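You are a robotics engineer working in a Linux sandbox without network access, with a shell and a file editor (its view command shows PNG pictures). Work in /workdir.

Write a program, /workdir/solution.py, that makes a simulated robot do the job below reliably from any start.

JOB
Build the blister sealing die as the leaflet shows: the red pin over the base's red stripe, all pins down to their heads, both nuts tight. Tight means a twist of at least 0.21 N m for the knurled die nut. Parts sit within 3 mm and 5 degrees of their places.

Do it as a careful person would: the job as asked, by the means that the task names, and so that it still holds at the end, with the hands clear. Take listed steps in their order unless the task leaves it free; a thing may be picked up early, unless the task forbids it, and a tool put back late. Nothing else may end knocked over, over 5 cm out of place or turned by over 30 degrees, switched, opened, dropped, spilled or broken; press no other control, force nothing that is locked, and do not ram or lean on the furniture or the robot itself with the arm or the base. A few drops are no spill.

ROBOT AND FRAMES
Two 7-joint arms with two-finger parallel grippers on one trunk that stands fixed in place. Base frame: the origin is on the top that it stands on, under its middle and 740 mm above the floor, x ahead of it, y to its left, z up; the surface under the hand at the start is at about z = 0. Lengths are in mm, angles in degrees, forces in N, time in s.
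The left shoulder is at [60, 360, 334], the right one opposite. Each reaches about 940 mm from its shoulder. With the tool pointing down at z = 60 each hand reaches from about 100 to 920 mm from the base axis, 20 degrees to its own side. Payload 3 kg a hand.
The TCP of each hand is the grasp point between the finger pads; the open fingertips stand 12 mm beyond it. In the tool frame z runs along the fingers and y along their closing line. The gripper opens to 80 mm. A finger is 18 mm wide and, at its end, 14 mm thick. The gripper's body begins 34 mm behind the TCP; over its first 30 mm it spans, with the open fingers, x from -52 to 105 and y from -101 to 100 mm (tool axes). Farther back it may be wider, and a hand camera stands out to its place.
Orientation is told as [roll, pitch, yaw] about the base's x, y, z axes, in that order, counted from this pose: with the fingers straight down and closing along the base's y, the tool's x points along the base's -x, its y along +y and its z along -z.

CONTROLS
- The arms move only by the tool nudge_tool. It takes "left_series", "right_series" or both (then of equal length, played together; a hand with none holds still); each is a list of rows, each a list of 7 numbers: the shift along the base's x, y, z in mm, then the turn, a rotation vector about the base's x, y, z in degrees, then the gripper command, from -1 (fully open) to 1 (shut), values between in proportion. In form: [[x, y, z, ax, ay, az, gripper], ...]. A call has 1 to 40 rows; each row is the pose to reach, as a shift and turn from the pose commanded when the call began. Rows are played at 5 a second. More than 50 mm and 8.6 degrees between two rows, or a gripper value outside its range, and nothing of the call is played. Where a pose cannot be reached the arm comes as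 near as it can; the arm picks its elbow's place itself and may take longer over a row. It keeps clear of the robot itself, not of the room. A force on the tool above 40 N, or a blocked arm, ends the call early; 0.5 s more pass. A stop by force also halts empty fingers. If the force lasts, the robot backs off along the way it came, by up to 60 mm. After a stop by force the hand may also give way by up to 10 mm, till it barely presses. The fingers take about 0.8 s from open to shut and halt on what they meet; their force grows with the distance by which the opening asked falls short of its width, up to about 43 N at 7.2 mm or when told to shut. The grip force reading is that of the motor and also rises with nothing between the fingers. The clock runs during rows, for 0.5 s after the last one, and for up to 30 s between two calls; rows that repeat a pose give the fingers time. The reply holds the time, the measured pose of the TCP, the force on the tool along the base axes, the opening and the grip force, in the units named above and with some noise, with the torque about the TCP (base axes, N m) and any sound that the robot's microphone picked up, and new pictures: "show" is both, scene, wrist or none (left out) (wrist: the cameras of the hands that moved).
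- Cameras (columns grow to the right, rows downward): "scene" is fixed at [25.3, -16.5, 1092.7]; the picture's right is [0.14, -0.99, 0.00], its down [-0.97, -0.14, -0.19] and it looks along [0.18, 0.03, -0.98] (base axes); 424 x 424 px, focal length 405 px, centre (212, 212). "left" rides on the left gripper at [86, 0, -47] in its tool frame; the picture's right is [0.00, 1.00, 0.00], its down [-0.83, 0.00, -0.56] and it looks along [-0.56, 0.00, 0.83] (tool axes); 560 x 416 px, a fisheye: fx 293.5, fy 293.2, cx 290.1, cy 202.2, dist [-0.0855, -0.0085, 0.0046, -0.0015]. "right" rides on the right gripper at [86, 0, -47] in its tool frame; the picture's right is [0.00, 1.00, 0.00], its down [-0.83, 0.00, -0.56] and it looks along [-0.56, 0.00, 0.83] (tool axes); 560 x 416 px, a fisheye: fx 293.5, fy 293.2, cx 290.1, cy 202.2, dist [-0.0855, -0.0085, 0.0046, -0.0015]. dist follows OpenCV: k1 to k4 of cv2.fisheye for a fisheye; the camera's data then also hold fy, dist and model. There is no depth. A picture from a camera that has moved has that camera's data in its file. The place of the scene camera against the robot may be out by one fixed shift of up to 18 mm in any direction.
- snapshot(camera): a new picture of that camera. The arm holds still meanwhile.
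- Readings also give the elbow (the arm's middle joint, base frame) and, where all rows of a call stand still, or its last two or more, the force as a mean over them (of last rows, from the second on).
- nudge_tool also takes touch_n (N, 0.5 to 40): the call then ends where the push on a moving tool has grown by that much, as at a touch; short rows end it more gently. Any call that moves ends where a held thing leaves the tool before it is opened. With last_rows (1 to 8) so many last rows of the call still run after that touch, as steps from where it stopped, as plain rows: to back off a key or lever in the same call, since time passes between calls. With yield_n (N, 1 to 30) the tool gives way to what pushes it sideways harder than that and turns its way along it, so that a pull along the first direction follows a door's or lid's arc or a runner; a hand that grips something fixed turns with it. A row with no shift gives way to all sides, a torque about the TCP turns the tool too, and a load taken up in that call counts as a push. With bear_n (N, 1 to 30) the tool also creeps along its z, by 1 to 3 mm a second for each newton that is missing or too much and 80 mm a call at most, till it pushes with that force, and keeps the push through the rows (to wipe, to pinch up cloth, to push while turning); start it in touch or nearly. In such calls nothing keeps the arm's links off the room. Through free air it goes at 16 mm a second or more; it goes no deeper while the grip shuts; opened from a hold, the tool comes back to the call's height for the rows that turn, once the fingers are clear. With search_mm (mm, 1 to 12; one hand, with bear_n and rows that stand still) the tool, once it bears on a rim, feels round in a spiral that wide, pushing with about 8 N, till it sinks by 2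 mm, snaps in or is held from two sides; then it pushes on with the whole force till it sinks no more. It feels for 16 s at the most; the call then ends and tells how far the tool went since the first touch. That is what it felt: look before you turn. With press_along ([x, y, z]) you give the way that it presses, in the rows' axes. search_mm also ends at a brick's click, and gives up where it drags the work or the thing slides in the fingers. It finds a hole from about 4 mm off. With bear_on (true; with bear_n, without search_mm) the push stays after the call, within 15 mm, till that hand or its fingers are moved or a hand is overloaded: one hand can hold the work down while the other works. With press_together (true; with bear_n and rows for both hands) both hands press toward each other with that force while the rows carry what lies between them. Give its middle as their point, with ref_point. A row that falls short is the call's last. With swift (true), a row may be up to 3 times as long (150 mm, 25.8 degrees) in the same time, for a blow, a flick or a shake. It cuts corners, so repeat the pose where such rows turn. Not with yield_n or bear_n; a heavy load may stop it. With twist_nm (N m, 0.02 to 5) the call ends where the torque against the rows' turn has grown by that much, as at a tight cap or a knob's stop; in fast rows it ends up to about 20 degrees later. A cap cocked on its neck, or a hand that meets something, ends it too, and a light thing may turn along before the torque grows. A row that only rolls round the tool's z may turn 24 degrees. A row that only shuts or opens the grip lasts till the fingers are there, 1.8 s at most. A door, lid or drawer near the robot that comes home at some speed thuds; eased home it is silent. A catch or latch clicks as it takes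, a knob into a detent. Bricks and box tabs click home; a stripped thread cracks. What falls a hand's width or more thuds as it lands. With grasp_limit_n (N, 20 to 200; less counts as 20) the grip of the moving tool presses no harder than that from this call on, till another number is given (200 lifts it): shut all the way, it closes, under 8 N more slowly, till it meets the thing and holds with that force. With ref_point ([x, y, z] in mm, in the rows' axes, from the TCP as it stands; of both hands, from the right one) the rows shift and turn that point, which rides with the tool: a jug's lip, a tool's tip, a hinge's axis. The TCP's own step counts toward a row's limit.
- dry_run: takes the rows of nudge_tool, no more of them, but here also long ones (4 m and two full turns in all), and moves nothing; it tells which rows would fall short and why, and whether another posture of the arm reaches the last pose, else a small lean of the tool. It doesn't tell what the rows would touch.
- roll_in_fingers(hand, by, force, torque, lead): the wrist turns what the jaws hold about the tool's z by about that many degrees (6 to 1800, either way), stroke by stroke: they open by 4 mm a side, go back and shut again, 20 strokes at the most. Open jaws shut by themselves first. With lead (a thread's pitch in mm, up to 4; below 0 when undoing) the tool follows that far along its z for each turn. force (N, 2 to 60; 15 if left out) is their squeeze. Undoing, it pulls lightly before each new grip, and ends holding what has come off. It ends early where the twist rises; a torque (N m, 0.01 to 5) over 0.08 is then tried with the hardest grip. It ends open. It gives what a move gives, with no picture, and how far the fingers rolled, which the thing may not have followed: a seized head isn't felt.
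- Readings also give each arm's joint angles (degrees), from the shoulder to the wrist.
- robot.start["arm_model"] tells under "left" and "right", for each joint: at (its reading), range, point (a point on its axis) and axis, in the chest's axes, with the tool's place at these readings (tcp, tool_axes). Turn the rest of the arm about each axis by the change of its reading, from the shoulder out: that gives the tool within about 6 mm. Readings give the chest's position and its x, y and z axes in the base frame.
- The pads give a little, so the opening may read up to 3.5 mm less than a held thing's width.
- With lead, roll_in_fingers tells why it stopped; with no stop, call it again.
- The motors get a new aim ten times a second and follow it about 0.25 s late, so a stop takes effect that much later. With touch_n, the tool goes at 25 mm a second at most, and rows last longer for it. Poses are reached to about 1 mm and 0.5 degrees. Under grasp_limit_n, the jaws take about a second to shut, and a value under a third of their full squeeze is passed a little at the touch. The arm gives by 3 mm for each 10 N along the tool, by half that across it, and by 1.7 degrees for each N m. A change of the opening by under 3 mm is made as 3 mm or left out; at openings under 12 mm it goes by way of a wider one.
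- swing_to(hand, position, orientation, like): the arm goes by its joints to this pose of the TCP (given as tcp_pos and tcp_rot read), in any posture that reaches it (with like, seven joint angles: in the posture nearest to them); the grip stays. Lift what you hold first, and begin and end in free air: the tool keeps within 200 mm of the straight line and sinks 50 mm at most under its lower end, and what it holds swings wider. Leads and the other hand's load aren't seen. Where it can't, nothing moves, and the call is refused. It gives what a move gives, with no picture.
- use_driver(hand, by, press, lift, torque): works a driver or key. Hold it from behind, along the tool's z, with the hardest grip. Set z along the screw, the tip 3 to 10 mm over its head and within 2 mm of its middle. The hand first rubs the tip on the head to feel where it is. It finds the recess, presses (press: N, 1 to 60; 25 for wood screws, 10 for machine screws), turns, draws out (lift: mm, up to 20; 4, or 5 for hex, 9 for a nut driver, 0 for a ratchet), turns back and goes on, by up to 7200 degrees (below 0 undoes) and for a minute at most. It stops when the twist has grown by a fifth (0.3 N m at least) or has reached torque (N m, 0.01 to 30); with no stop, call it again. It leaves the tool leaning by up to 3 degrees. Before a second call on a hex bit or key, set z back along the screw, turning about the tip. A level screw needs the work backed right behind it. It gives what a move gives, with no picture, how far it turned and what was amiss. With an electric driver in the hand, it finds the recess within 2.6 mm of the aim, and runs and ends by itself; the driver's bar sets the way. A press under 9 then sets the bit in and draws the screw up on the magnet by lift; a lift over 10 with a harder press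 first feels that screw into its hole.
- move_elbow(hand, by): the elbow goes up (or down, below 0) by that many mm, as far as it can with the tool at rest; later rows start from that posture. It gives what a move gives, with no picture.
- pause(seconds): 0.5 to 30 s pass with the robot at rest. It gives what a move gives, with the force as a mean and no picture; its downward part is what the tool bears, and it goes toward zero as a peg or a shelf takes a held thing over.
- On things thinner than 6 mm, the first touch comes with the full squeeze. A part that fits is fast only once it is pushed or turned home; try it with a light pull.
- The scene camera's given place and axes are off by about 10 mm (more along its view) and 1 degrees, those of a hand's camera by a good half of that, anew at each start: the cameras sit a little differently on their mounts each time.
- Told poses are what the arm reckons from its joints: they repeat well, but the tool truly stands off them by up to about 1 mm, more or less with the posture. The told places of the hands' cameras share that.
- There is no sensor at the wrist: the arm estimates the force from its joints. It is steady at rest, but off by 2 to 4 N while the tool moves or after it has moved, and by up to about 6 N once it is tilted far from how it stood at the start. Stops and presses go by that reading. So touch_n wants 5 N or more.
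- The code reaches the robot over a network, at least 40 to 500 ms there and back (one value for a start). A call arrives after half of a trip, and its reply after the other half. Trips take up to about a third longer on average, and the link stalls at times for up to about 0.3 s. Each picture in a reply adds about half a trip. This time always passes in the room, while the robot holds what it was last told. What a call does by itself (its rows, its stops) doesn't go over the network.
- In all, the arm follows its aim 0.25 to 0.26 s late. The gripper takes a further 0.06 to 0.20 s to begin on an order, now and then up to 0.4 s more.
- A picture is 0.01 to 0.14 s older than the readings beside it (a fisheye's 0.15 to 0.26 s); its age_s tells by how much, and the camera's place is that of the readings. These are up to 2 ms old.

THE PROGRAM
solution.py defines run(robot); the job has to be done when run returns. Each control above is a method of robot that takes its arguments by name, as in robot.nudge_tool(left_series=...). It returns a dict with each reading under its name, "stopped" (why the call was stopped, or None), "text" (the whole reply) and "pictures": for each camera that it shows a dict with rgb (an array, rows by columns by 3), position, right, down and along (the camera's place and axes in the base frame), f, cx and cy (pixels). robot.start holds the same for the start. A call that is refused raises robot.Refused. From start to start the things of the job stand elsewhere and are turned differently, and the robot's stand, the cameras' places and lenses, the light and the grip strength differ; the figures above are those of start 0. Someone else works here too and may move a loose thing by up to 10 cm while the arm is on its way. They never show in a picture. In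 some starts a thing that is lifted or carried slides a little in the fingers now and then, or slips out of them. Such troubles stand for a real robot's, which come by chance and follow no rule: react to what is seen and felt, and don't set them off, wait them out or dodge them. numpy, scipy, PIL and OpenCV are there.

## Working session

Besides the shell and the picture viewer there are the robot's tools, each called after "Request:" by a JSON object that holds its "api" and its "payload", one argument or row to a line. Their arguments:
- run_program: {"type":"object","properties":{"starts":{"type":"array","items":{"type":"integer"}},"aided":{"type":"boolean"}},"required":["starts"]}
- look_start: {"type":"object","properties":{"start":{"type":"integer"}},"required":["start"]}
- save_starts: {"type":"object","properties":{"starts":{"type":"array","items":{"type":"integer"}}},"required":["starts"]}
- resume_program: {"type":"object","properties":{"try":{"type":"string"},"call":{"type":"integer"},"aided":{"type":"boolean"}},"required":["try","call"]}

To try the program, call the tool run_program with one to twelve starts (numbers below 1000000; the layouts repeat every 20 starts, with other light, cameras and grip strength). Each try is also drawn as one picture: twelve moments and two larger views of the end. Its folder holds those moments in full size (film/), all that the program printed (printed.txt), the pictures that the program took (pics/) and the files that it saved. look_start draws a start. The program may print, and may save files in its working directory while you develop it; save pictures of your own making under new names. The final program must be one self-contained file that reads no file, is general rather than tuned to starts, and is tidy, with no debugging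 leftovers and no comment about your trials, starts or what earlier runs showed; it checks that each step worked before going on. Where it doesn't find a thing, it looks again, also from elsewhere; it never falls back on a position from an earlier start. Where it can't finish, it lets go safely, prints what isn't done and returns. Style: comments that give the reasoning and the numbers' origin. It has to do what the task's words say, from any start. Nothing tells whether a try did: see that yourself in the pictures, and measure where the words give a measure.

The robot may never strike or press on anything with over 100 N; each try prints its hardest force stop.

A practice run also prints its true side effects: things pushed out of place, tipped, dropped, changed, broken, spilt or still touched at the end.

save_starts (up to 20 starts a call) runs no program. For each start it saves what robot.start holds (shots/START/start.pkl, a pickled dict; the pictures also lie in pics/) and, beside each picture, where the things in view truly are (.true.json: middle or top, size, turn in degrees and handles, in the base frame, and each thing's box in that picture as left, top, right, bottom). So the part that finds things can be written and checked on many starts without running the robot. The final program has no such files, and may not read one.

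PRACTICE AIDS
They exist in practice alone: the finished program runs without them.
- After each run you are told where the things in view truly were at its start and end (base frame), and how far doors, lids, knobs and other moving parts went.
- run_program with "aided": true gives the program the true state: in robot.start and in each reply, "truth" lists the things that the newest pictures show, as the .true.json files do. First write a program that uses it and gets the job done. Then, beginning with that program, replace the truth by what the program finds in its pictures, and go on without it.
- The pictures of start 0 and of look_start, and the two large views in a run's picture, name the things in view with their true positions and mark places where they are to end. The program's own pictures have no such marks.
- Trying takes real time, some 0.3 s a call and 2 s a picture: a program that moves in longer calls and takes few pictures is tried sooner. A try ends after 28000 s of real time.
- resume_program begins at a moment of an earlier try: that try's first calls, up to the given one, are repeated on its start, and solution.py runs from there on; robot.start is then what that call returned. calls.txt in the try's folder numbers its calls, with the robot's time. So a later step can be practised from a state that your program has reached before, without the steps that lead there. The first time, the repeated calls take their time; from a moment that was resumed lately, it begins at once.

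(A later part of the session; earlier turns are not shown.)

```bash
cd /workdir && sed -n 1,300p src/70_job.py
```

```text
# ------------------------------------------------------------------ the job

# Tool poses (x, y, z, pitch) from which the hands' cameras cover the table; all are over the leaflet's top.
SURVEY = {"left": [(420, 260, 380, 5), (360, 340, 320, 28), (340, -30, 320, 28)],
          "right": [(420, -330, 380, 5), (360, -420, 320, 28), (340, -30, 320, 28)]}
SURVEY_SHIFTS = [(0, 0, 0), (70, -60, 0), (-40, -110, 0), (40, 60, 0)]      # for one survey after another
ROUND_THE_DIE = [(0, 25, 170), (55, 10, 190), (0, 0, 130), (-55, 10, 190), (-95, 20, 220)]     # yaw, pitch, z
ROUND_A_SPOT = (-130, -45, 40)      # twists of the hand
PARK = (370, 560, 420)      # leaves the other arm the most room
BENCH_HALF = (410, 605)     # from the base's middle to just short of the bench's edges, ahead and sideways
PATIENCE = 4                # goes in a row that pick nothing up, after which the die is opened to look inside
SETBACKS = 10               # such goes after which the job is given up
GOES = 70                   # and goes in all; 13 do when nothing goes wrong
PITCH = 1.25                # of the studs' M8 thread


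def looking_at(point, yaw, pitch, z):
    """The tool pose at height z that has the point a little above the fingers in the picture."""
    axes = tool(yaw, pitch)
    camera, sight = axes @ CAMERA_PLACE, axes @ [-0.45, 0, 0.89]
    return Pose(point + (z + camera[2] - point[2]) / sight[2] * sight - camera, axes)


def is_turned(thing):
    return isinstance(thing.kind.shape, Turned)


class Job:
    def __init__(self, robot):
        self.robot = robot
        self.hands = [Hand(robot, "left"), Hand(robot, "right")]
        self.active = None          # the hand that is over the table; the other one is parked
        self.seats = leaflet_seats()
        self.fixtures, self.stands = {}, {}
        self.loose = []             # the parts that are still to be fitted
        self.built = {}             # seat: the part on it
        self.tight = set()          # the seats whose nuts are tight
        self.doubts = []            # things that a close look did not bear out
        self.mishap = None          # where something went wrong since the last good pick
        self.fruitless = 0          # and how often
        self.dismantling = False
        self.shifts = itertools.cycle(SURVEY_SHIFTS)

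    def things(self, but=None):
        base = self.fixtures.get(BLUE_BASE)
        studs = [Thing(STEEL_STUD, base.pose @ Pose(vec(stud, 0))) for stud in STUD_HOLES if base]
        known = [*self.fixtures.values(), *self.stands.values(), *studs, *self.built.values(), *self.loose]
        return [thing for thing in known if thing is not but]

    def open_seats(self, kind=None):
        return [seat for seat in self.seats if seat not in self.built and kind in (None, seat.kind)]

    def slack_nuts(self):
        return [seat for seat in self.built if seat.threaded and seat not in self.tight]

    # ---- moving about

    def airspace(self, but=None):
        """What a hand keeps above on its way: a pin may stand anywhere, and so may a leaflet not yet seen."""
        return Heights(self.things(but), least=40 if PAPER in self.fixtures else Tent.HEIGHT)

    def travel(self, hand, goal):
        self.use(hand)
        hand.travel(goal, self.airspace(hand.load))

    def use(self, hand):
        if self.active is not hand:
            self.park()
            self.active = hand

    def park(self):
        if self.active:
            self.active.retire(Pose(np.multiply(PARK, (1, self.active.sign, 1)), tool()), self.airspace())
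            self.active = None

    def views_from(self, hand, poses):
        """Pictures from those of the poses that the hand can get to."""
        self.use(hand)
        hand.prepare(80)
        airspace, views = self.airspace(), []
        for pose in poses:
            pose = hand.clear_of(airspace, pose)
            if hand.reach(hand.route(hand.aim, pose, airspace)):
                with contextlib.suppress(Trouble):      # the picture is of use from wherever the hand got to
                    hand.travel(pose, airspace)
                views.append(hand.look())
        return views or [hand.look()]

    def views_of_die(self, hand, base):
        return self.views_from(hand, [looking_at(base.p, hand.sign * yaw, *rest) for yaw, *rest in ROUND_THE_DIE])

    def views_near(self, place):
        poses = {hand: [looking_at(place * [1, 1, 0], bearing(place - hand.shoulder) + hand.sign * twist, 10, 190)
                        for twist in ROUND_A_SPOT] for hand in self.hands}
        hand = self.handiest(lambda hand: np.mean([min(hand.strain(pose), 5) for pose in poses[hand]]))
        return self.views_from(hand, poses[hand])

    def handiest(self, cost):
        return min(self.hands, key=lambda hand: cost(hand) + 0.5 * (hand is not self.active))

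    def forget_shunned(self):
        for hand in self.hands:
            hand.shunned.clear()

    def survey_views(self):
        shift, order = next(self.shifts), sorted(self.hands, key=lambda hand: hand is not self.active)
        return {hand: self.views_from(hand, [Pose(vec(place) + np.multiply(shift, (1, hand.sign, 1)), tool(0, pitch))
                                             for *place, pitch in SURVEY[hand.side]]) for hand in order}

    # ---- taking stock

    def set_up(self):
        """Find the base, calibrate both hand cameras on it, and take stock of everything else."""
        for hand in self.hands:
            hand.go(Pose(vec(hand.aim.p[:2], PARK[2]), hand.aim.R))
        for hand in self.hands[::-1]:
            self.use(hand)
        for tries_left in reversed(range(len(SURVEY_SHIFTS))):
            surveyed = self.survey_views()
            views = sum(surveyed.values(), [])
            self.find_fixtures(views)
            base = (PAPER in self.fixtures or not tries_left) and find_base(views, Heights(self.things()))
            if base and all(self.calibrate(hand, base) for hand in reversed(surveyed)):
                break
        else:
            raise Trouble("the die's base was not found")
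        self.fixtures[BLUE_BASE] = Thing(BLUE_BASE, between(*(hand.base for hand in self.hands), 0.5))
        for hand, own in surveyed.items():
            for view in own:
                view.correct(hand.mount_error)
        self.take_stock(views)

    def calibrate(self, hand, rough):
        views = self.views_of_die(hand, rough)
        hand.mount_error, hand.base, quality = calibrate(views, rough)
        return len(views) >= 3 and quality > 0.75       # fewer views can't tell the camera's error from the base's

    def find_fixtures(self, views):
        """Leaflet, tray and rack; only a clear find replaces an earlier one."""
        pose = find_leaflet(views, [thing.pose for thing in self.things() if thing.kind is PAPER])
        if pose:
            self.fixtures[PAPER] = Thing(PAPER, pose)
        leaflet = Heights([thing for thing in self.things() if thing.kind is PAPER])
        for kind, top in ((GREY_TRAY, TRAY_TOP), (WHITE_RACK, RACK_TOP)):
            pose = find_slab(views, kind, top, leaflet, 0.55 if kind in self.fixtures else 0.25)
            if pose:
                self.fixtures[kind] = Thing(kind, pose)

    def take_stock(self, views, hanging=()):
        """Find the loose parts anew; hanging are those already seen above their seats."""
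        self.find_fixtures(views)
        earlier, self.loose = self.loose, list(hanging)
        for kind in (CAVITY_PLATE, GASKET):
            if self.missing(kind):
                pose = find_plate(views, kind, Heights(self.things()))
                self.loose += [Thing(kind, pose)] if pose else [thing for thing in earlier if thing.kind is kind]
                if pose:        # when first seen, it lies squarely on its stand
                    self.stands.setdefault(kind, Thing(WOODEN_STAND, Pose(vec(pose.p[:2], STAND_TOP), pose.R)))
        floor = Heights(self.things())
        plan = Plan(views, 20, floor, draped=True)
        on_bench = np.all(np.abs(plan.points - self.fixtures[BLUE_BASE].pose.p)[..., :2] < BENCH_HALF, -1)
        fitted = Heights([thing for thing in self.things() if is_turned(thing)])
        searched = on_bench & (floor.under(plan.points) < 60) & (fitted.under(plan.points) == 0)     # not the leaflet
        searched &= ~on_columns(plan.points, 15)
        for kind in (DIE_SPACER, BRASS_PIN, RED_PIN, DIE_NUT):
            if self.missing(kind):
                found = [(score * self.likelihood(thing, floor), thing)
                         for score, thing in find_turned(plan, kind, floor, searched, self.missing(kind))]
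                # A part that is hidden now is taken to be where it was, unless a better find turns up.
                found += [(0.45, thing) for thing in earlier if thing.kind is kind
                          and not near_any(thing, [other for _, other in found])]
                ranked = [thing for _, thing in sorted(found, key=lambda entry: -entry[0])
                          if not near_any(thing, self.things())]
                self.loose += ranked[:self.missing(kind)]
        # Awkward parts come first, while the die is lowest: those that have fallen over, then the nearest.
        self.loose.sort(key=lambda thing: (thing.pose.tilt < 20, self.gap_to_die(thing)))

    def missing(self, kind):
        return max(len(self.open_seats(kind)) - sum(thing.kind is kind for thing in self.loose), 0)

    def likelihood(self, thing, floor):
        """A part lies on top of other things only near where it fell; a find that failed before counts less."""
        perched = floor.under(thing.middle) > 8
        fallen = self.mishap is not None and length((thing.middle - self.mishap)[:2]) < 150
        return (0.7 if perched and not fallen else 1) * 0.6 ** sum(near_any(thing, [doubt]) for doubt in self.doubts)

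    def gap_to_die(self, thing):
        return length(np.maximum(np.abs(self.fixtures[BLUE_BASE].pose.local(thing.middle)[:2]) - BASE.half, 0))

    def seen_on(self, seat, hand, views):
        """The seat's part as these views show it, and its height over its final place; None if it isn't there."""
        home = seat.home(hand)
        score, pose = fit_seated(views, seat.kind, home, 13 if seat.threaded else seat.depth)
        if score < (0.5 if seat.kind.shape is PLATE else 0.33):        # an empty stud or hole scores up to 0.3
            return None, np.inf
        bulk = seat.kind.shape.bulk
        return Thing(seat.kind, pose), float((pose.apply(bulk) - home.apply(bulk))[:, 2].max())

    def review(self, hand):
        """Look the die over: are its pins still down, and is a part on a seat that is due?

        Gives the views, and the parts that hang above their seats."""
        views, hanging = self.views_of_die(hand, hand.base), []
        due = [seat for first in self.open_seats()[:1] for seat in self.open_seats(first.kind)]
        for seat in due + [seat for seat in self.built if seat.kind.shape is PIN]:
            thing, height = self.seen_on(seat, hand, views)
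            self.built.pop(seat, None)
            if thing and (seat.threaded or height < 3):     # five views tell a height to about 2 mm
                self.built[seat] = thing
            elif thing:
                hanging.append(thing)
        self.loose = hanging + [thing for thing in self.loose if not near_any(thing, [*hanging, *self.built.values()])]
        return views, hanging

    def recover(self):
        """Put down what is held, and take stock anew: at the mishap, of the die, and of the whole table."""
        self.unload()
        views = [] if self.mishap is None else self.views_near(self.mishap)
        of_die, hanging = self.review(self.active or self.hands[0])
        self.take_stock(views + of_die + sum(self.survey_views().values(), []), hanging)

    def unload(self):
        hand = self.active
        if hand and hand.load:
            thing = hand.load
            with contextlib.suppress(Trouble):
                self.place(hand, self.rests(thing, Heights(self.things()), np.vstack(RESTING_AXES)))
            if hand.load:       # no better way is left than straight down
                hand.feel_to(0, 6, step=4)
                self.let_go(hand, thing.kind.span(hand.held))

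    # ---- planning one part's way

    def all_grasps(self, thing, others, makeshift=False):
        return [grasp for hand in self.hands for grasp in grasps(hand, thing, others, makeshift)]

    def rests(self, thing, around, axes):
        """Where the thing may be put down; a plate goes back on its stand."""
        if is_turned(thing):
            return resting_seats(thing.kind, self.hands, around, axes)
        top = self.stands[thing.kind].pose.raised(-thing.kind.band[0])
        return [Seat(thing.kind, both_ways(top), slack=4, on_base=False)]

    def destinations(self, thing, onward, direct):
        """The seats; failing those, resting places from which the part can go on, upright ones first."""
        if direct:
            yield onward
        others = self.things(but=thing)
        placer = Placer(others)
        for axes in RESTING_AXES:
            rests = []
            for rest in self.rests(thing, placer.around, axes):
                plan = placer.best_plan(self.all_grasps(Thing(thing.kind, rest.local[0]), others), onward)
                if plan:
                    rest.cost = sum(step.cost for step in plan) + length(rest.local[0].p - thing.pose.p) / 1000
                    rests.append(rest)
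            rests.sort(key=lambda rest: rest.cost)
            yield rests[:12]
            onward = onward + rests[:2]     # so that an upside-down nut gets upright by way of its side

    def plan(self, thing, direct, kept):
        """A grasp of the thing and the seat to take it to; a grasp like the kept one is preferred."""
        others = self.things(but=thing)
        for targets in self.destinations(thing, self.open_seats(thing.kind), direct):
            for _ in range(30):
                options = []
                for grasp in self.all_grasps(thing, others, makeshift=True):
                    same = kept and grasp.hand is kept.hand and apart(grasp.pose, kept.pose)[1] < 12
                    change = 0.3 * (grasp.hand is not self.active) - 0.6 * bool(same)
                    options.append(grasp._replace(cost=grasp.cost + change))
                if not options:
                    raise Stuck(f"the {thing.kind.name} is hemmed in")
                plan = Placer(others).best_plan(options, targets)
                if not plan:
                    break
                if self.within_reach(thing, *plan):
                    return plan[:2]
        raise Stuck(f"no way was found to take the {thing.kind.name}")

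    def within_reach(self, thing, grasp, seat, placing):
        """Try the whole way in a dry run; the end that fails is shunned from then on."""
        hand, airspace = grasp.hand, self.airspace(thing)
        self.use(hand)
        overview, seated = hand.overview(grasp.pose, airspace), placing.part @ grasp.held.inverse()
        onward = hand.route(grasp.pose, seated.raised(seat.depth), airspace, grasp.held.apply(thing.kind.shape.bulk))
        stroke = [turned_about(seated, placing.part.p, k / 4 * FIRST_STROKE) for k in range(5 if seat.threaded else 1)]
        legs = [hand.route(hand.aim, overview, airspace), [hand.clear_of(airspace, grasp.pose.raised(HOVER))],
                [grasp.pose], onward, stroke, [stroke[-1].raised(70)]]
        reached = hand.reach(*legs)
        if reached < len(legs):
            hand.shunned.append((grasp.pose if reached < 3 else seated, 4))
        return reached == len(legs)

    # ---- taking a part

    def seen_closely(self, thing, hand, views):
        """The thing's pose in these views from above it, or None."""
        if not is_turned(thing):
            score, pose = fit_plate(views, thing.kind, thing.pose)
        else:
```

```bash
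cd /workdir && sed -n 301,600p src/70_job.py; cat devtools.py
```

```text
            for seat in self.open_seats(thing.kind):
                if length((seat.home(hand).p - thing.pose.p)[:2]) < 3 and thing.pose.tilt < 8:
                    seen, _ = self.seen_on(seat, hand, views)
                    return seen and seen.pose
            floor = Heights([other for other in self.things() if not is_turned(other)])
            score, pose = fit_turned(views, thing.kind, floor, thing.middle, 24, 1.5)
        # A poor fit at the same place a second time is more likely a part in poor light than none.
        return pose if score > (0.33 if near_any(thing, self.doubts) else 0.42) else None

    def approach(self, thing, direct):
        """Bring a hand over the thing and look closely, until the plan fits what is seen."""
        grasp = None
        for _ in range(4):
            looked = grasp
            grasp, seat = self.plan(thing, direct, kept=looked)
            hand = grasp.hand
            if looked and hand is looked.hand and within(grasp.pose, looked.pose, 20, 20):
                return grasp, seat
            hand.prepare(80)        # the fingers are then out of the picture's middle
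            views = []
            for pose in (hand.overview(grasp.pose, self.airspace(thing)), grasp.pose.raised(HOVER)):
                self.travel(hand, pose)
                views.append(hand.look())
            pose = self.seen_closely(thing, hand, views)
            if not pose:
                hand.shunned.append((grasp.pose, 1))
                break
            thing.pose = pose
        self.loose.remove(thing)
        self.doubts.append(thing)
        raise Trouble(f"the {thing.kind.name} is not where it was seen", thing.middle)

    def pick(self, thing, grasp):
        """Feel down round the thing, shut the jaws, check their opening, and lift."""
        hand, kind = grasp.hand, thing.kind
        span, up = kind.span(grasp.held), along_pads(grasp.pose.R)
        hand.prepare(grasp.span + 2 * PLAY)
        hand.go(grasp.pose.shifted(HOVER * up))
        hand.set_opening(grasp.span + 2 * PLAY)
        hand.go(grasp.pose.shifted(32 * up), step=15)
        blocked = hand.feel(-32 * up, 7, step=4) > 2        # the force reading is off by up to 4 N in motion
        if not blocked:     # the thread jerks a nut into line as it takes it, so a nut is held lightly
            hand.set_opening(0, squeeze=20 if kind is DIE_NUT else 200)
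        # The pads give, so the opening reads up to 2 mm under the part's width.
        if blocked or abs(hand.opening - (span - 0.8)) > 2.5:
            hand.shunned.append((grasp.pose, 1))
            self.let_go(hand, span)
            raise Trouble(f"the {kind.name} was not gripped", thing.middle)
        self.loose.remove(thing)
        self.mishap, self.fruitless = None, 0
        hand.load, hand.held = thing, centred(kind, as_held(thing, hand.pose))
        hand.go(hand.aim.raised(20), step=7)

    def let_go(self, hand, span):
        hand.load = None
        hand.set_opening(span + 2 * PLAY)
        hand.move(hand.aim.shifted(20 * along_pads(hand.aim.R)), step=7)
        hand.move(hand.aim.raised(HOVER - 20))

    # ---- putting it in its place

    def carry(self, hand, seats):
        """Carry the load over one of the seats, see how it sits in the fingers, and aim it."""
        kind = hand.load.kind
        for _ in range(4):
            plan = Placer(self.things()).best_plan([Grasp(0, hand, None, None, hand.held)], seats)
            if not plan:
                break
            _, seat, placing = plan
            self.travel(hand, (placing.part @ hand.held.inverse()).raised(seat.depth + 20))
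            before, hand.held = hand.held, fit_held(hand.look(), kind, hand.held)
            if within(before, hand.held, 5, 6):
                return seat, placing
        raise Trouble(f"the {kind.name} sits badly in the fingers")

    def lower(self, hand, seat, placing):
        """Feel the load down onto the seat; True if it got there."""
        seated = placing.part @ hand.held.inverse()
        end, rim = seated.p[2] + max(placing.short, seat.fall), seated.p[2] + seat.depth
        hand.go(seated.raised(seat.depth + 12))
        hand.go(seated.raised(seat.depth + 5), step=4)
        if seat.threaded:
            return self.start_thread(hand, rim)
        if not seat.on_base:
            return hand.feel_to(end - 1, 6, step=2) < seated.p[2] + seat.slack + 3
        if hand.feel_to(max(rim - 8, end), 6, step=2) > rim - 5:        # it stands on the rim
            hand.play([hand.aim] * 3, bear_n=4, search_mm=5, press_along=[0, 0, -1])
            if hand.pose.p[2] > rim - 5:
                return False
        # From below, this takes the push off again: the loose plates would rock under it and spring back.
        if hand.feel_to(end, 8, step=3) > end + 2:      # a tight fit wants a firmer push
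            hand.feel_to(end, 20, step=2)
        return hand.pose.p[2] < seated.p[2] + seat.slack + 2

    def start_thread(self, hand, rim):
        """Turn the nut on under a light push; True if it then holds against a light pull."""
        if hand.feel_to(rim - 7, 6, step=1.5) > rim - 1:
            hand.play([hand.aim] * 3, bear_n=5, search_mm=4)
        axis = hand.pose.apply(hand.held.p)
        hand.play([turned_about(hand.aim, axis, share * FIRST_STROKE) for share in np.linspace(0.05, 1, 20)], bear_n=3)
        before = hand.pose.p[2]
        return hand.feel_to(before + 6, 7, step=1) < before + 3.5       # the arm itself gives 2 mm under 7 N

    def place(self, hand, seats):
        """Put the load on one of the seats and let go; gives that seat."""
        thing = hand.load
        for _ in range(4):
            seat, placing = self.carry(hand, seats)
            if self.lower(hand, seat, placing):
                thing.pose = placing.part
                self.let_go(hand, thing.kind.span(hand.held))
                self.loose.insert(0, thing)
                return seat
            hand.shunned.append((placing.part @ hand.held.inverse(), 0.7))
            hand.go(hand.aim.raised(seat.depth + 15), step=10)
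        raise Trouble(f"the {thing.kind.name} would not go on")

    def install(self, thing, direct):
        """Fit the thing to an open seat of its kind, or bring it to a place from where that can be done."""
        grasp, seat = self.approach(thing, direct)
        hand = grasp.hand
        self.pick(thing, grasp)
        self.place(hand, [seat])
        if seat.on_base:
            _, height = self.seen_on(seat, hand, [hand.look()])
            self.loose.remove(thing)
            if seat.threaded or height < 2.5:       # a nut has passed its pull test
                self.built[seat] = thing
                return
            _, hanging = self.review(hand)
            if seat not in self.built and not hanging:
                raise Trouble(f"the {thing.kind.name} did not stay on its seat", thing.middle)

    def hemmed_in(self):
        """The small parts so near the die that they could hardly be taken once the plates are on."""
        stack = Thing(GASKET, self.fixtures[BLUE_BASE].pose.raised(STACK))
        # A part that has fallen over is taken with a leaning hand, which needs more room.
        near = [thing for thing in self.loose
                if is_turned(thing) and self.gap_to_die(thing) < (25 if thing.pose.tilt < 20 else 70)]
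        return [thing for thing in near
                if all(grasp.cost > 2.5 for grasp in self.all_grasps(thing, self.things(but=thing) + [stack]))]

    def fit_next(self, kind):
        """Fit a part of this kind; where none can be got at, clear a neighbour away."""
        parts = [thing for thing in self.loose if thing.kind is kind]
        if not parts:
            raise Trouble(f"no loose {kind.name} is in sight")
        early = self.hemmed_in() if kind is CAVITY_PLATE else []
        neighbours = [thing for thing in self.loose if is_turned(thing) and thing not in parts and
                      any(length(thing.middle - part.middle) < length(kind.shape.half) + 20 for part in parts)]
        for thing in early + parts + neighbours:
            with contextlib.suppress(Stuck):
                return self.install(thing, direct=thing in parts)
        self.doubts += parts
        self.forget_shunned()       # from another posture, the arms may get there after all
        raise Trouble(f"no way was found to take a {kind.name}", parts[0].middle)

    def dismantle(self):
        """Take the last part off again, or, once the plates are off, have a look at what lay under them."""
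        seat = next((seat for seat in reversed(self.seats) if seat in self.built), None)
        if not seat or seat.kind in (DIE_SPACER, DIE_NUT):
            self.dismantling = False
            raise Trouble("the die is taken apart as far as it can be", self.fixtures[BLUE_BASE].pose.p)
        self.loose.append(self.built.pop(seat))
        self.install(self.loose[-1], direct=False)

    # ---- the nuts

    def fingers_round_nut(self, seat):
        """Set the open fingers of the better placed hand round the nut, along the stud: (hand, nut's height)."""
        nut = self.built[seat]

        def upright(hand):
            stud = seat.home(hand).p
            return Pose(vec(stud[:2], nut.pose.p[2] + DIE_NUT.hold + 1),
                        tool(bearing(stud - hand.shoulder) + hand.sign * Hand.MID_TWIST))

        hand = self.handiest(lambda hand: hand.strain(upright(hand)))
        self.travel(hand, upright(hand).raised(HOVER))
        seen = (self.seen_on(seat, hand, [hand.look()])[0]
                or self.seen_on(seat, hand, self.views_of_die(hand, hand.base))[0])
        if not seen:
            del self.built[seat]
            raise Trouble("the nut is not on its stud", nut.middle)
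        nut.pose = seen.pose
        hand.prepare(DIE_NUT.width + 2 * PLAY)
        self.travel(hand, upright(hand).raised(22))
        if hand.feel(-22 * UP, 7, step=4) > 3:
            self.let_go(hand, DIE_NUT.width)
            raise Trouble("the fingers did not get round the nut")
        return hand, nut.pose.p[2] - seat.home(hand).p[2]

    def takes_twist(self, hand):
        """Turn the nut on in small steps; True once the fingers slip round it.

        The torque reading scatters by 0.1 N m, too much to tell 0.21. Fingers that squeeze with 30 N slip only
        at 0.4 N m or more, without stripping the thread, and the knurls then work them 0.6 mm apart and back."""
        hand.set_opening(0, squeeze=30)
        narrowest = hand.opening
        if narrowest < DIE_NUT.width - 4:
            return False
        for _ in range(14):
            hand.move(turned_about(hand.aim, hand.aim.p, -4))
            narrowest = min(narrowest, hand.opening)
            if hand.opening > narrowest + 0.35:
                return True
        return False

    def tighten(self, seat):
        """Run the nut down its 8 mm in goes of 2 mm; the fingers may creep up it, so each go starts with a look."""
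        for go in range(12):
            hand, height = self.fingers_round_nut(seat)
            # A picture tells the height to 1 mm as a rule; after six goes, a poorer one must do.
            if height < (1.5 if go < 6 else 4) and self.takes_twist(hand):
                self.tight.add(seat)
            else:
                hand.roll(by=2 / PITCH * 360, force=15, torque=0.3, lead=PITCH)
            self.let_go(hand, DIE_NUT.width)
            if seat in self.tight:
                return
        raise Trouble("the nut did not come tight")

    # ---- all of it

    def next_action(self):
        """Do the next thing that the leaflet asks for; False when all is done and has been looked over."""
        if self.active and abs(self.active.joints[2]) > 60:     # the elbow has wandered off to one side
            self.park()
        # A part that can be neither found nor got at has most likely fallen through the window, or against the die.
        self.dismantling |= self.fruitless == PATIENCE
        if self.dismantling:
            self.dismantle()
        elif self.open_seats():
            self.fit_next(self.open_seats()[0].kind)
        elif self.slack_nuts():
            self.tighten(self.slack_nuts()[0])
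        else:
            self.review(self.active or self.hands[0])
            return bool(self.open_seats())
        return True

    def build(self):
        troubled = False
        for _ in range(GOES):
            try:
                if troubled:
                    self.recover()
                troubled = False
                if not self.next_action():
                    return
                self.forget_shunned()
            except Trouble as trouble:
                print(trouble)
                troubled = True
                self.mishap = trouble.place if self.mishap is None else self.mishap
                self.fruitless += 1
                if self.fruitless == SETBACKS:
                    return

    def leave(self):
        """Set down what may still be held, park, and tell what is left undone."""
        with contextlib.suppress(Trouble, self.robot.Refused):
            self.unload()
            self.park()
        undone = [f"a {seat.kind.name} is not fitted" for seat in self.open_seats()]
        undone += ["a nut is not tight" for _ in self.slack_nuts()]
        print("Not done: " + "; ".join(undone) if undone else "The die is built and both nuts are tight.")


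def run(robot):
    job = Job(robot)
    try:
        job.set_up()
        job.build()
    except (Trouble, robot.Refused) as trouble:
        print(trouble)
    job.leave()


# ======================= dev logging =======================
import pickle, builtins, time, traceback, resource, random
LOG=open("log.txt","w"); META=open("views.pkl","wb")
np.set_printoptions(suppress=True,linewidth=220,precision=1)
class D: calls=0; t=0.0; truth=[]; job=None; fuse=None; drops=0; rng=None; dry=0
def log(*a): builtins.print(f"[{D.calls} {D.t:.0f}s]",*a,file=LOG,flush=True)
def print(*a): log('PRINT',*a); builtins.print(f"[{D.calls}]",*[str(x)[:110] for x in a])
def ps(p):
    if p is None: return 'None'
    return f"{p.p} tilt {p.tilt:.1f}"+(f" az {bearing(p.axis):.0f}" if p.tilt>3 else '')+f" yaw {bearing(p.R[:,0]):.1f}"
def tp(p):
    r=Rotation.from_matrix(p.R@TOOL_DOWN).as_euler('xyz',degrees=True); return f"{p.p} rpy {r}"
def tru(kind,near):
    n={'brass pin':'brass','red pin':'red stop'}.get(kind.name,kind.name.split()[0])
    c=[t for t in D.truth if n in t['name']]
    if not c: return 'truth -'
    t=min(c,key=lambda t:length(vec(t['centre'])-near))
    c=vec(t['centre']); 
    if kind.shape is PLATE: c[2]-=kind.band[0]/-2*-1
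    return f"truth {c} tilt {t.get('tilt')} yaw {t['yaw']} ERR {near-c}"
class Spy:
    def __init__(s,r): s.r=r; s.start=r.start; s.Refused=r.Refused
    def __getattr__(s,n):
        f=getattr(s.r,n)
        def g(**k):
            h=k.get('hand') or ('left' if 'left_series' in k else 'right'); hand=D.job and D.job.active
            if n=='nudge_tool' and D.fuse is not None and hand and hand.load:
                rows=k[h+'_series']; cut=int(D.fuse/0.2); D.fuse-=0.2*len(rows)+0.5
                if 'touch_n' in k or 'bear_n' in k: D.fuse=None
                elif cut<len(rows)+1:
                    cut=max(min(cut,len(rows)),0); rows=(rows+[rows[-1]]*4)[:cut+3]
                    rows=[r[:6]+[1-(hand.opening+9)/40 if i>=cut else r[6]] for i,r in enumerate(rows)]
                    f(**{h+'_series':rows},show='none'); D.calls+=1; D.fuse=None; D.drops+=1
                    log('FORCED DROP',hand.load.kind.name); k={h+'_series':[[0,0,0,0,0,0,1]],'show':'none'}
            r=f(**k); D.calls+=1; D.t=r.get('time',D.t)
            if n=='snapshot': D.truth=r.get('truth',[])
            if n=='dry_run':
                if 'every row' not in r['text']: log('  dry',r['text'][:170])
            elif n not in('pause','snapshot'):
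                o={a:b for a,b in k.items() if a not in('show','left_series','right_series','hand','like','position','orientation')}
                x=' | '.join(l for l in r['text'].split('\n') if not l.startswith(('left_','right_','chest','time','stopped','truth')) and 'joints allow' not in l)[:200]
                log('    ',n[:5],h[0],len(k.get(h+'_series',[])),o or '',vec(r[h+'_tcp_pos']),vec(r[h+'_tcp_rot']),'F',vec(r[h+'_wrist_force']),'Tz',r[h+'_ft_torque'][2],'w',r[h+'_grip_width'],'q',','.join(str(round(q)) for q in r[h+'_joint angles']),('STOP '+r['stopped'][:95]) if r['stopped'] else '',x)
            return r
        return g
_look=Hand.look
def look(h):
    v=_look(h); v.call=D.calls
    pickle.dump(dict(call=D.calls,hand=h.side,p=h.pose.p,R=h.pose.R,width=h.opening,mount=h.mount_error,truth=D.truth,who=[f.name for f in traceback.extract_stack()[-7:-1]],
        load=h.load and (h.load.kind.name,h.held.p,h.held.R)),META); META.flush()
    return v
Hand.look=look
def after(owner,name,show):
    f=getattr(owner,name) if owner else globals()[name]
    def g(*a,**k):
        t=time.process_time(); r=f(*a,**k); s=show(r,*a)
        if s: log(name,s,f'cpu {time.process_time()-t:.1f}')
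        return r
    setattr(owner,name,g) if owner else globals().__setitem__(name,g)
def mid(k,p): return p.apply(k.shape.middle)
after(None,'calibrate',lambda r,*a:f"mount {r[0]} base {ps(r[1])} q {r[2]:.2f} from {a[1].p}")
after(None,'find_plate',lambda r,v,k,h:f"{k.name} {ps(r)} {r and tru(k,mid(k,r))}")
after(None,'fit_plate',lambda r,v,k,g:len(v)==2 and f"{k.name} {r[0]:.2f} {ps(r[1])} {tru(k,mid(k,r[1]))}")
after(None,'fit_turned',lambda r,v,k,f,c,rad,*a:rad<15 and f"{k.name} {r[0]:.2f} {ps(r[1])} {tru(k,mid(k,r[1]))}")
after(None,'find_turned',lambda r,p,k,*a:f"{k.name} "+' '.join(f"{s:.2f}@{t.middle.round().astype(int)}/{t.pose.tilt:.0f}" for s,t in r[:6]))
after(None,'fit_held',lambda r,v,k,h:f"{k.name} change {r.p-h.p} {apart(r,h)[1]:.1f}deg; world {ps(v.tool@r)} {tru(k,mid(k,v.tool@r))}")
after(None,'fit_seated',lambda r,v,k,s,d:f"{k.name} n={len(v)} {r[0]:.2f} off {r[1].p-s.p} tilt {r[1].tilt:.1f} {tru(k,mid(k,r[1]))}")
after(Job,'take_stock',lambda r,j,*a:'\n      '+'\n      '.join(f"{t.kind.name} {ps(t.pose)}" for t in [*j.fixtures.values(),*j.loose])+'\n     ')
after(Job,'within_reach',lambda r,j,t,g,s,p:r and f"PLAN {t.kind.name} at {ps(t.pose)} -> {g.hand.side} cost {g.cost:.1f}+{p.cost:.1f} grasp {tp(g.pose)} place {tp(p.part@g.held.inverse())} short {p.short:.1f} {'' if s.on_base else 'REST'}")
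after(Job,'lower',lambda r,j,h,s,p:f"{s.kind.name} ok={r} over seat {(h.pose@h.held).p-p.part.p}")
after(Job,'takes_twist',lambda r,*a:f"{r}")
NAMED={n:v for n,v in globals().items() if isinstance(v,(Kind,Slab,Turned))}
class Dump(pickle.Pickler):
    def persistent_id(s,o):
        if isinstance(o,Spy): return 'robot'
        if isinstance(o,itertools.cycle): return 'cycle'
        if isinstance(o,(Kind,Slab,Turned)): return next(n for n,v in NAMED.items() if v is o)
        if isinstance(o,type) and o in (Pose,Thing,Seat,Hand,Job): return 'class '+o.__name__
def load_job(path,robot):
    class Load(pickle.Unpickler):
        def persistent_load(s,n): return robot if n=='robot' else itertools.cycle(SURVEY_SHIFTS) if n=='cycle' else globals()[n.split()[-1]]
    return Load(open(path,'rb')).load()
def dumping(name):
    f=getattr(Job,name)
    def g(j,*a,**k):
        D.job=j
        with open(f"state_{name}_{D.calls}.pkl",'wb') as o: Dump(o).dump(j)
        log('STATE',name); return f(j,*a,**k)
    setattr(Job,name,g)
dumping('recover'); dumping('next_action')
class Enough(Exception): pass
_next=Job.next_action
def next_action(j):
    if RESUME and len(RESUME)>3 and len(j.built)+len(j.tight)>=RESUME[3]: raise Enough
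    return _next(j)
Job.next_action=next_action
_pick=Job.pick
def pick(j,thing,grasp):
    D.fuse=D.rng.uniform(0.6,5.5) if D.rng.random()<DROP_P.get(thing.kind.name,DROP_P.get('all',0)) and D.drops<MAX_DROPS else None
    return _pick(j,thing,grasp)
Job.pick=pick
if not TIGHTEN: Job.tighten=lambda j,seat:j.tight.add(seat)
_run=run
def run(robot):
    global RESUME
    if isinstance(RESUME,list):
        def off(r):
            j=load_job(f"/workdir/runs/{r[0]}/state_{r[1]}_{r[2]}.pkl",None)
            return sum(length(h.pose.p-robot.start[h.side+'_tcp_pos']) for h in j.hands)
        RESUME=min(RESUME,key=off); log('RESUME',RESUME,off(RESUME))
    D.rng=random.Random(SEED+int(sum(robot.start['left_tcp_pos'])*10))
    try:
        if not RESUME: return _run(Spy(robot))
        D.job=job=load_job(f"/workdir/runs/{RESUME[0]}/state_{RESUME[1]}_{RESUME[2]}.pkl",Spy(robot))
        job.__dict__.setdefault('fruitless',FRUITLESS); job.__dict__.setdefault('dismantling',False)
        if PAPER in job.fixtures and job.fixtures[PAPER].pose.p[0]<0: del job.fixtures[PAPER]
        try:
            if RESUME[1]=='recover': job.recover()
            job.build()
        except Trouble as t: print(t)
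        except Enough: pass
        job.leave()
    except Exception: log(traceback.format_exc()); raise
    finally: log('END cpu',round(time.process_time()),'MB',resource.getrusage(resource.RUSAGE_SELF).ru_maxrss//1000)
```

```bash
cd /workdir; cat tstock.py; cat lg.sh; cat ed.py; ls runs | tail -30
```

```text
# tstock.py part nparts [filter]: replay take_stock of recorded recoveries
from rv import *
import sys,builtins
NAMED={n:v for n,v in globals().items() if isinstance(v,(Kind,Slab,Turned))}
def load_job(path):
    class Load(pickle.Unpickler):
        def persistent_load(s,n): return None if n=='robot' else itertools.cycle(SURVEY_SHIFTS) if n=='cycle' else globals()[n.split()[-1]]
    return Load(open(path,'rb')).load()
def states(run,name): return sorted(int(p.split('_')[-1][:-4]) for p in glob.glob(f'/workdir/runs/{run}/state_{name}_*.pkl'))
def kind_of(t):
    n=t['name']
    return BRASS_PIN if 'brass' in n else RED_PIN if 'red stop' in n else DIE_NUT if 'nut' in n else DIE_SPACER if 'spacer' in n else GASKET if 'gasket' in n else CAVITY_PLATE if 'cavity' in n else None
def cases(pattern):
    for d in sorted(glob.glob('/workdir/runs/'+pattern)):
        run=os.path.basename(d); nxt=states(run,'next_action'); txt=open(d+'/log.txt').read()
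        for n in states(run,'recover'):
            m=[k for k in nxt if k>n]
            if m and re.search(rf'\[{n} \d+s\] PRINT the [a-z ]+ slipped',txt): yield run,n,m[0]
if __name__=='__main__':
  part,parts=int(sys.argv[1]),int(sys.argv[2]); _ft=find_turned; FOUND={}
  def find_turned(plan,kind,*a):
    FOUND[kind]=r=_ft(plan,kind,*a); return r
  import dev; dev.find_turned=find_turned
  for i,(run,n,m) in enumerate(cases(sys.argv[3] if len(sys.argv)>3 else '0[12][0-9]_start*')):
    if i%parts!=part: continue
    job=load_job(f'runs/{run}/state_recover_{n}.pkl'); after=load_job(f'runs/{run}/state_next_action_{m}.pkl')
    job.built={job.seats[after.seats.index(s)]:t for s,t in after.built.items()}
    job.fixtures[PAPER]=load_job(f"runs/{run}/state_next_action_{states(run,'next_action')[0]}.pkl").fixtures[PAPER]; leaf=job.fixtures[PAPER].pose
    V=views(run,n,m); t0=time.process_time(); FOUND.clear(); job.take_stock(V); cpu=time.process_time()-t0
    T=[t for t in truth_of(V) if kind_of(t)]; out=[]
    if length(job.fixtures[PAPER].pose.p-leaf.p)>8: out.append(f'leaflet {job.fixtures[PAPER].pose.p}')
    used=[]
    for t in T:
        k=kind_of(t); c=vec(t['centre'])
        if any(b.kind is k and length((b.middle-c)[:2])<6 and abs(b.middle[2]-c[2])<9 for b in job.built.values()): continue
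        c[2]+=-k.band[0]/2 if k.shape is PLATE else 0
        L=[l for l in job.loose if l.kind is k]; l=min(L,key=lambda l:length(l.middle-c)) if L else None
        sc=[s for s,f in FOUND.get(k,[]) if length(f.middle-c)<15]
        false=max([s for s,f in FOUND.get(k,[]) if all(length(f.middle-vec(u['centre']))>15 for u in T)]+[0])
        tilt=t.get('tilt') or 0
        dt=l and min(abs(l.pose.tilt-tilt),abs(180-l.pose.tilt-tilt) if k is DIE_SPACER else 999)
        bad=l is None or length(l.middle-c)>4.5 or dt>14
        if bad or tilt>5: out.append(f"{'BAD ' if bad else ''}{k.name}@{c.astype(int)}/{tilt} err {l and length(l.middle-c):.1f} dt {dt:.0f} s {max(sc+[0]):.2f} f {false:.2f}" if l else f'BAD {k.name} {c} none')
    print(run[4:],n,f'{cpu:.0f}s',re.sub(r'\s+',' ',' | '.join(out)).replace('[ ','['),flush=True)
#!/bin/sh
# lg.sh run from to : compact log between call numbers
awk -v a=$2 -v b=$3 'match($0,/^\[[0-9]+/){n=substr($0,2,RLENGTH-1)+0} n>=a&&n<=b' runs/$1/log.txt | sed -E 's/stopped in row/row/; s/the force on the tool//; s/ stops so far.*//; s/ cpu [0-9.]+//; s/\((left|right) hand\)://; s/changed by as much.*/touch/; s/ Tz [-0-9.]+//; s/ q [-0-9,]+//; s/nudge //; s/ [0-9]+s\]/]/; s/ +/ /g; s/\[ /[/g; s/; the commanded.*//; s/head pan, tilt.*//' | cut -c1-${4:-200}
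def edit(p,*pairs):
    p='/workdir/'+p; s=open(p).read()
    for a,b in pairs:
        if isinstance(a,tuple):
            assert s.count(a[0])==1,(s.count(a[0]),a[0]); i=s.index(a[0]); j=s.index(a[1],i); s=s[:i]+b+s[j:]
        else:
            assert s.count(a)==1,(s.count(a),a); s=s.replace(a,b)
    open(p,'w').write(s)
017_start19
017_start2
017_start8
018_start10
019_start0
019_start1
019_start12
019_start13
019_start14
019_start15
019_start18
019_start4
019_start5
019_start7
020_start15
021_start4
022_start4
023_start15
024_start14
025_start1
026_start10
026_start11
026_start13
026_start16
026_start17
026_start2
026_start3
026_start6
026_start8
026_start9
```

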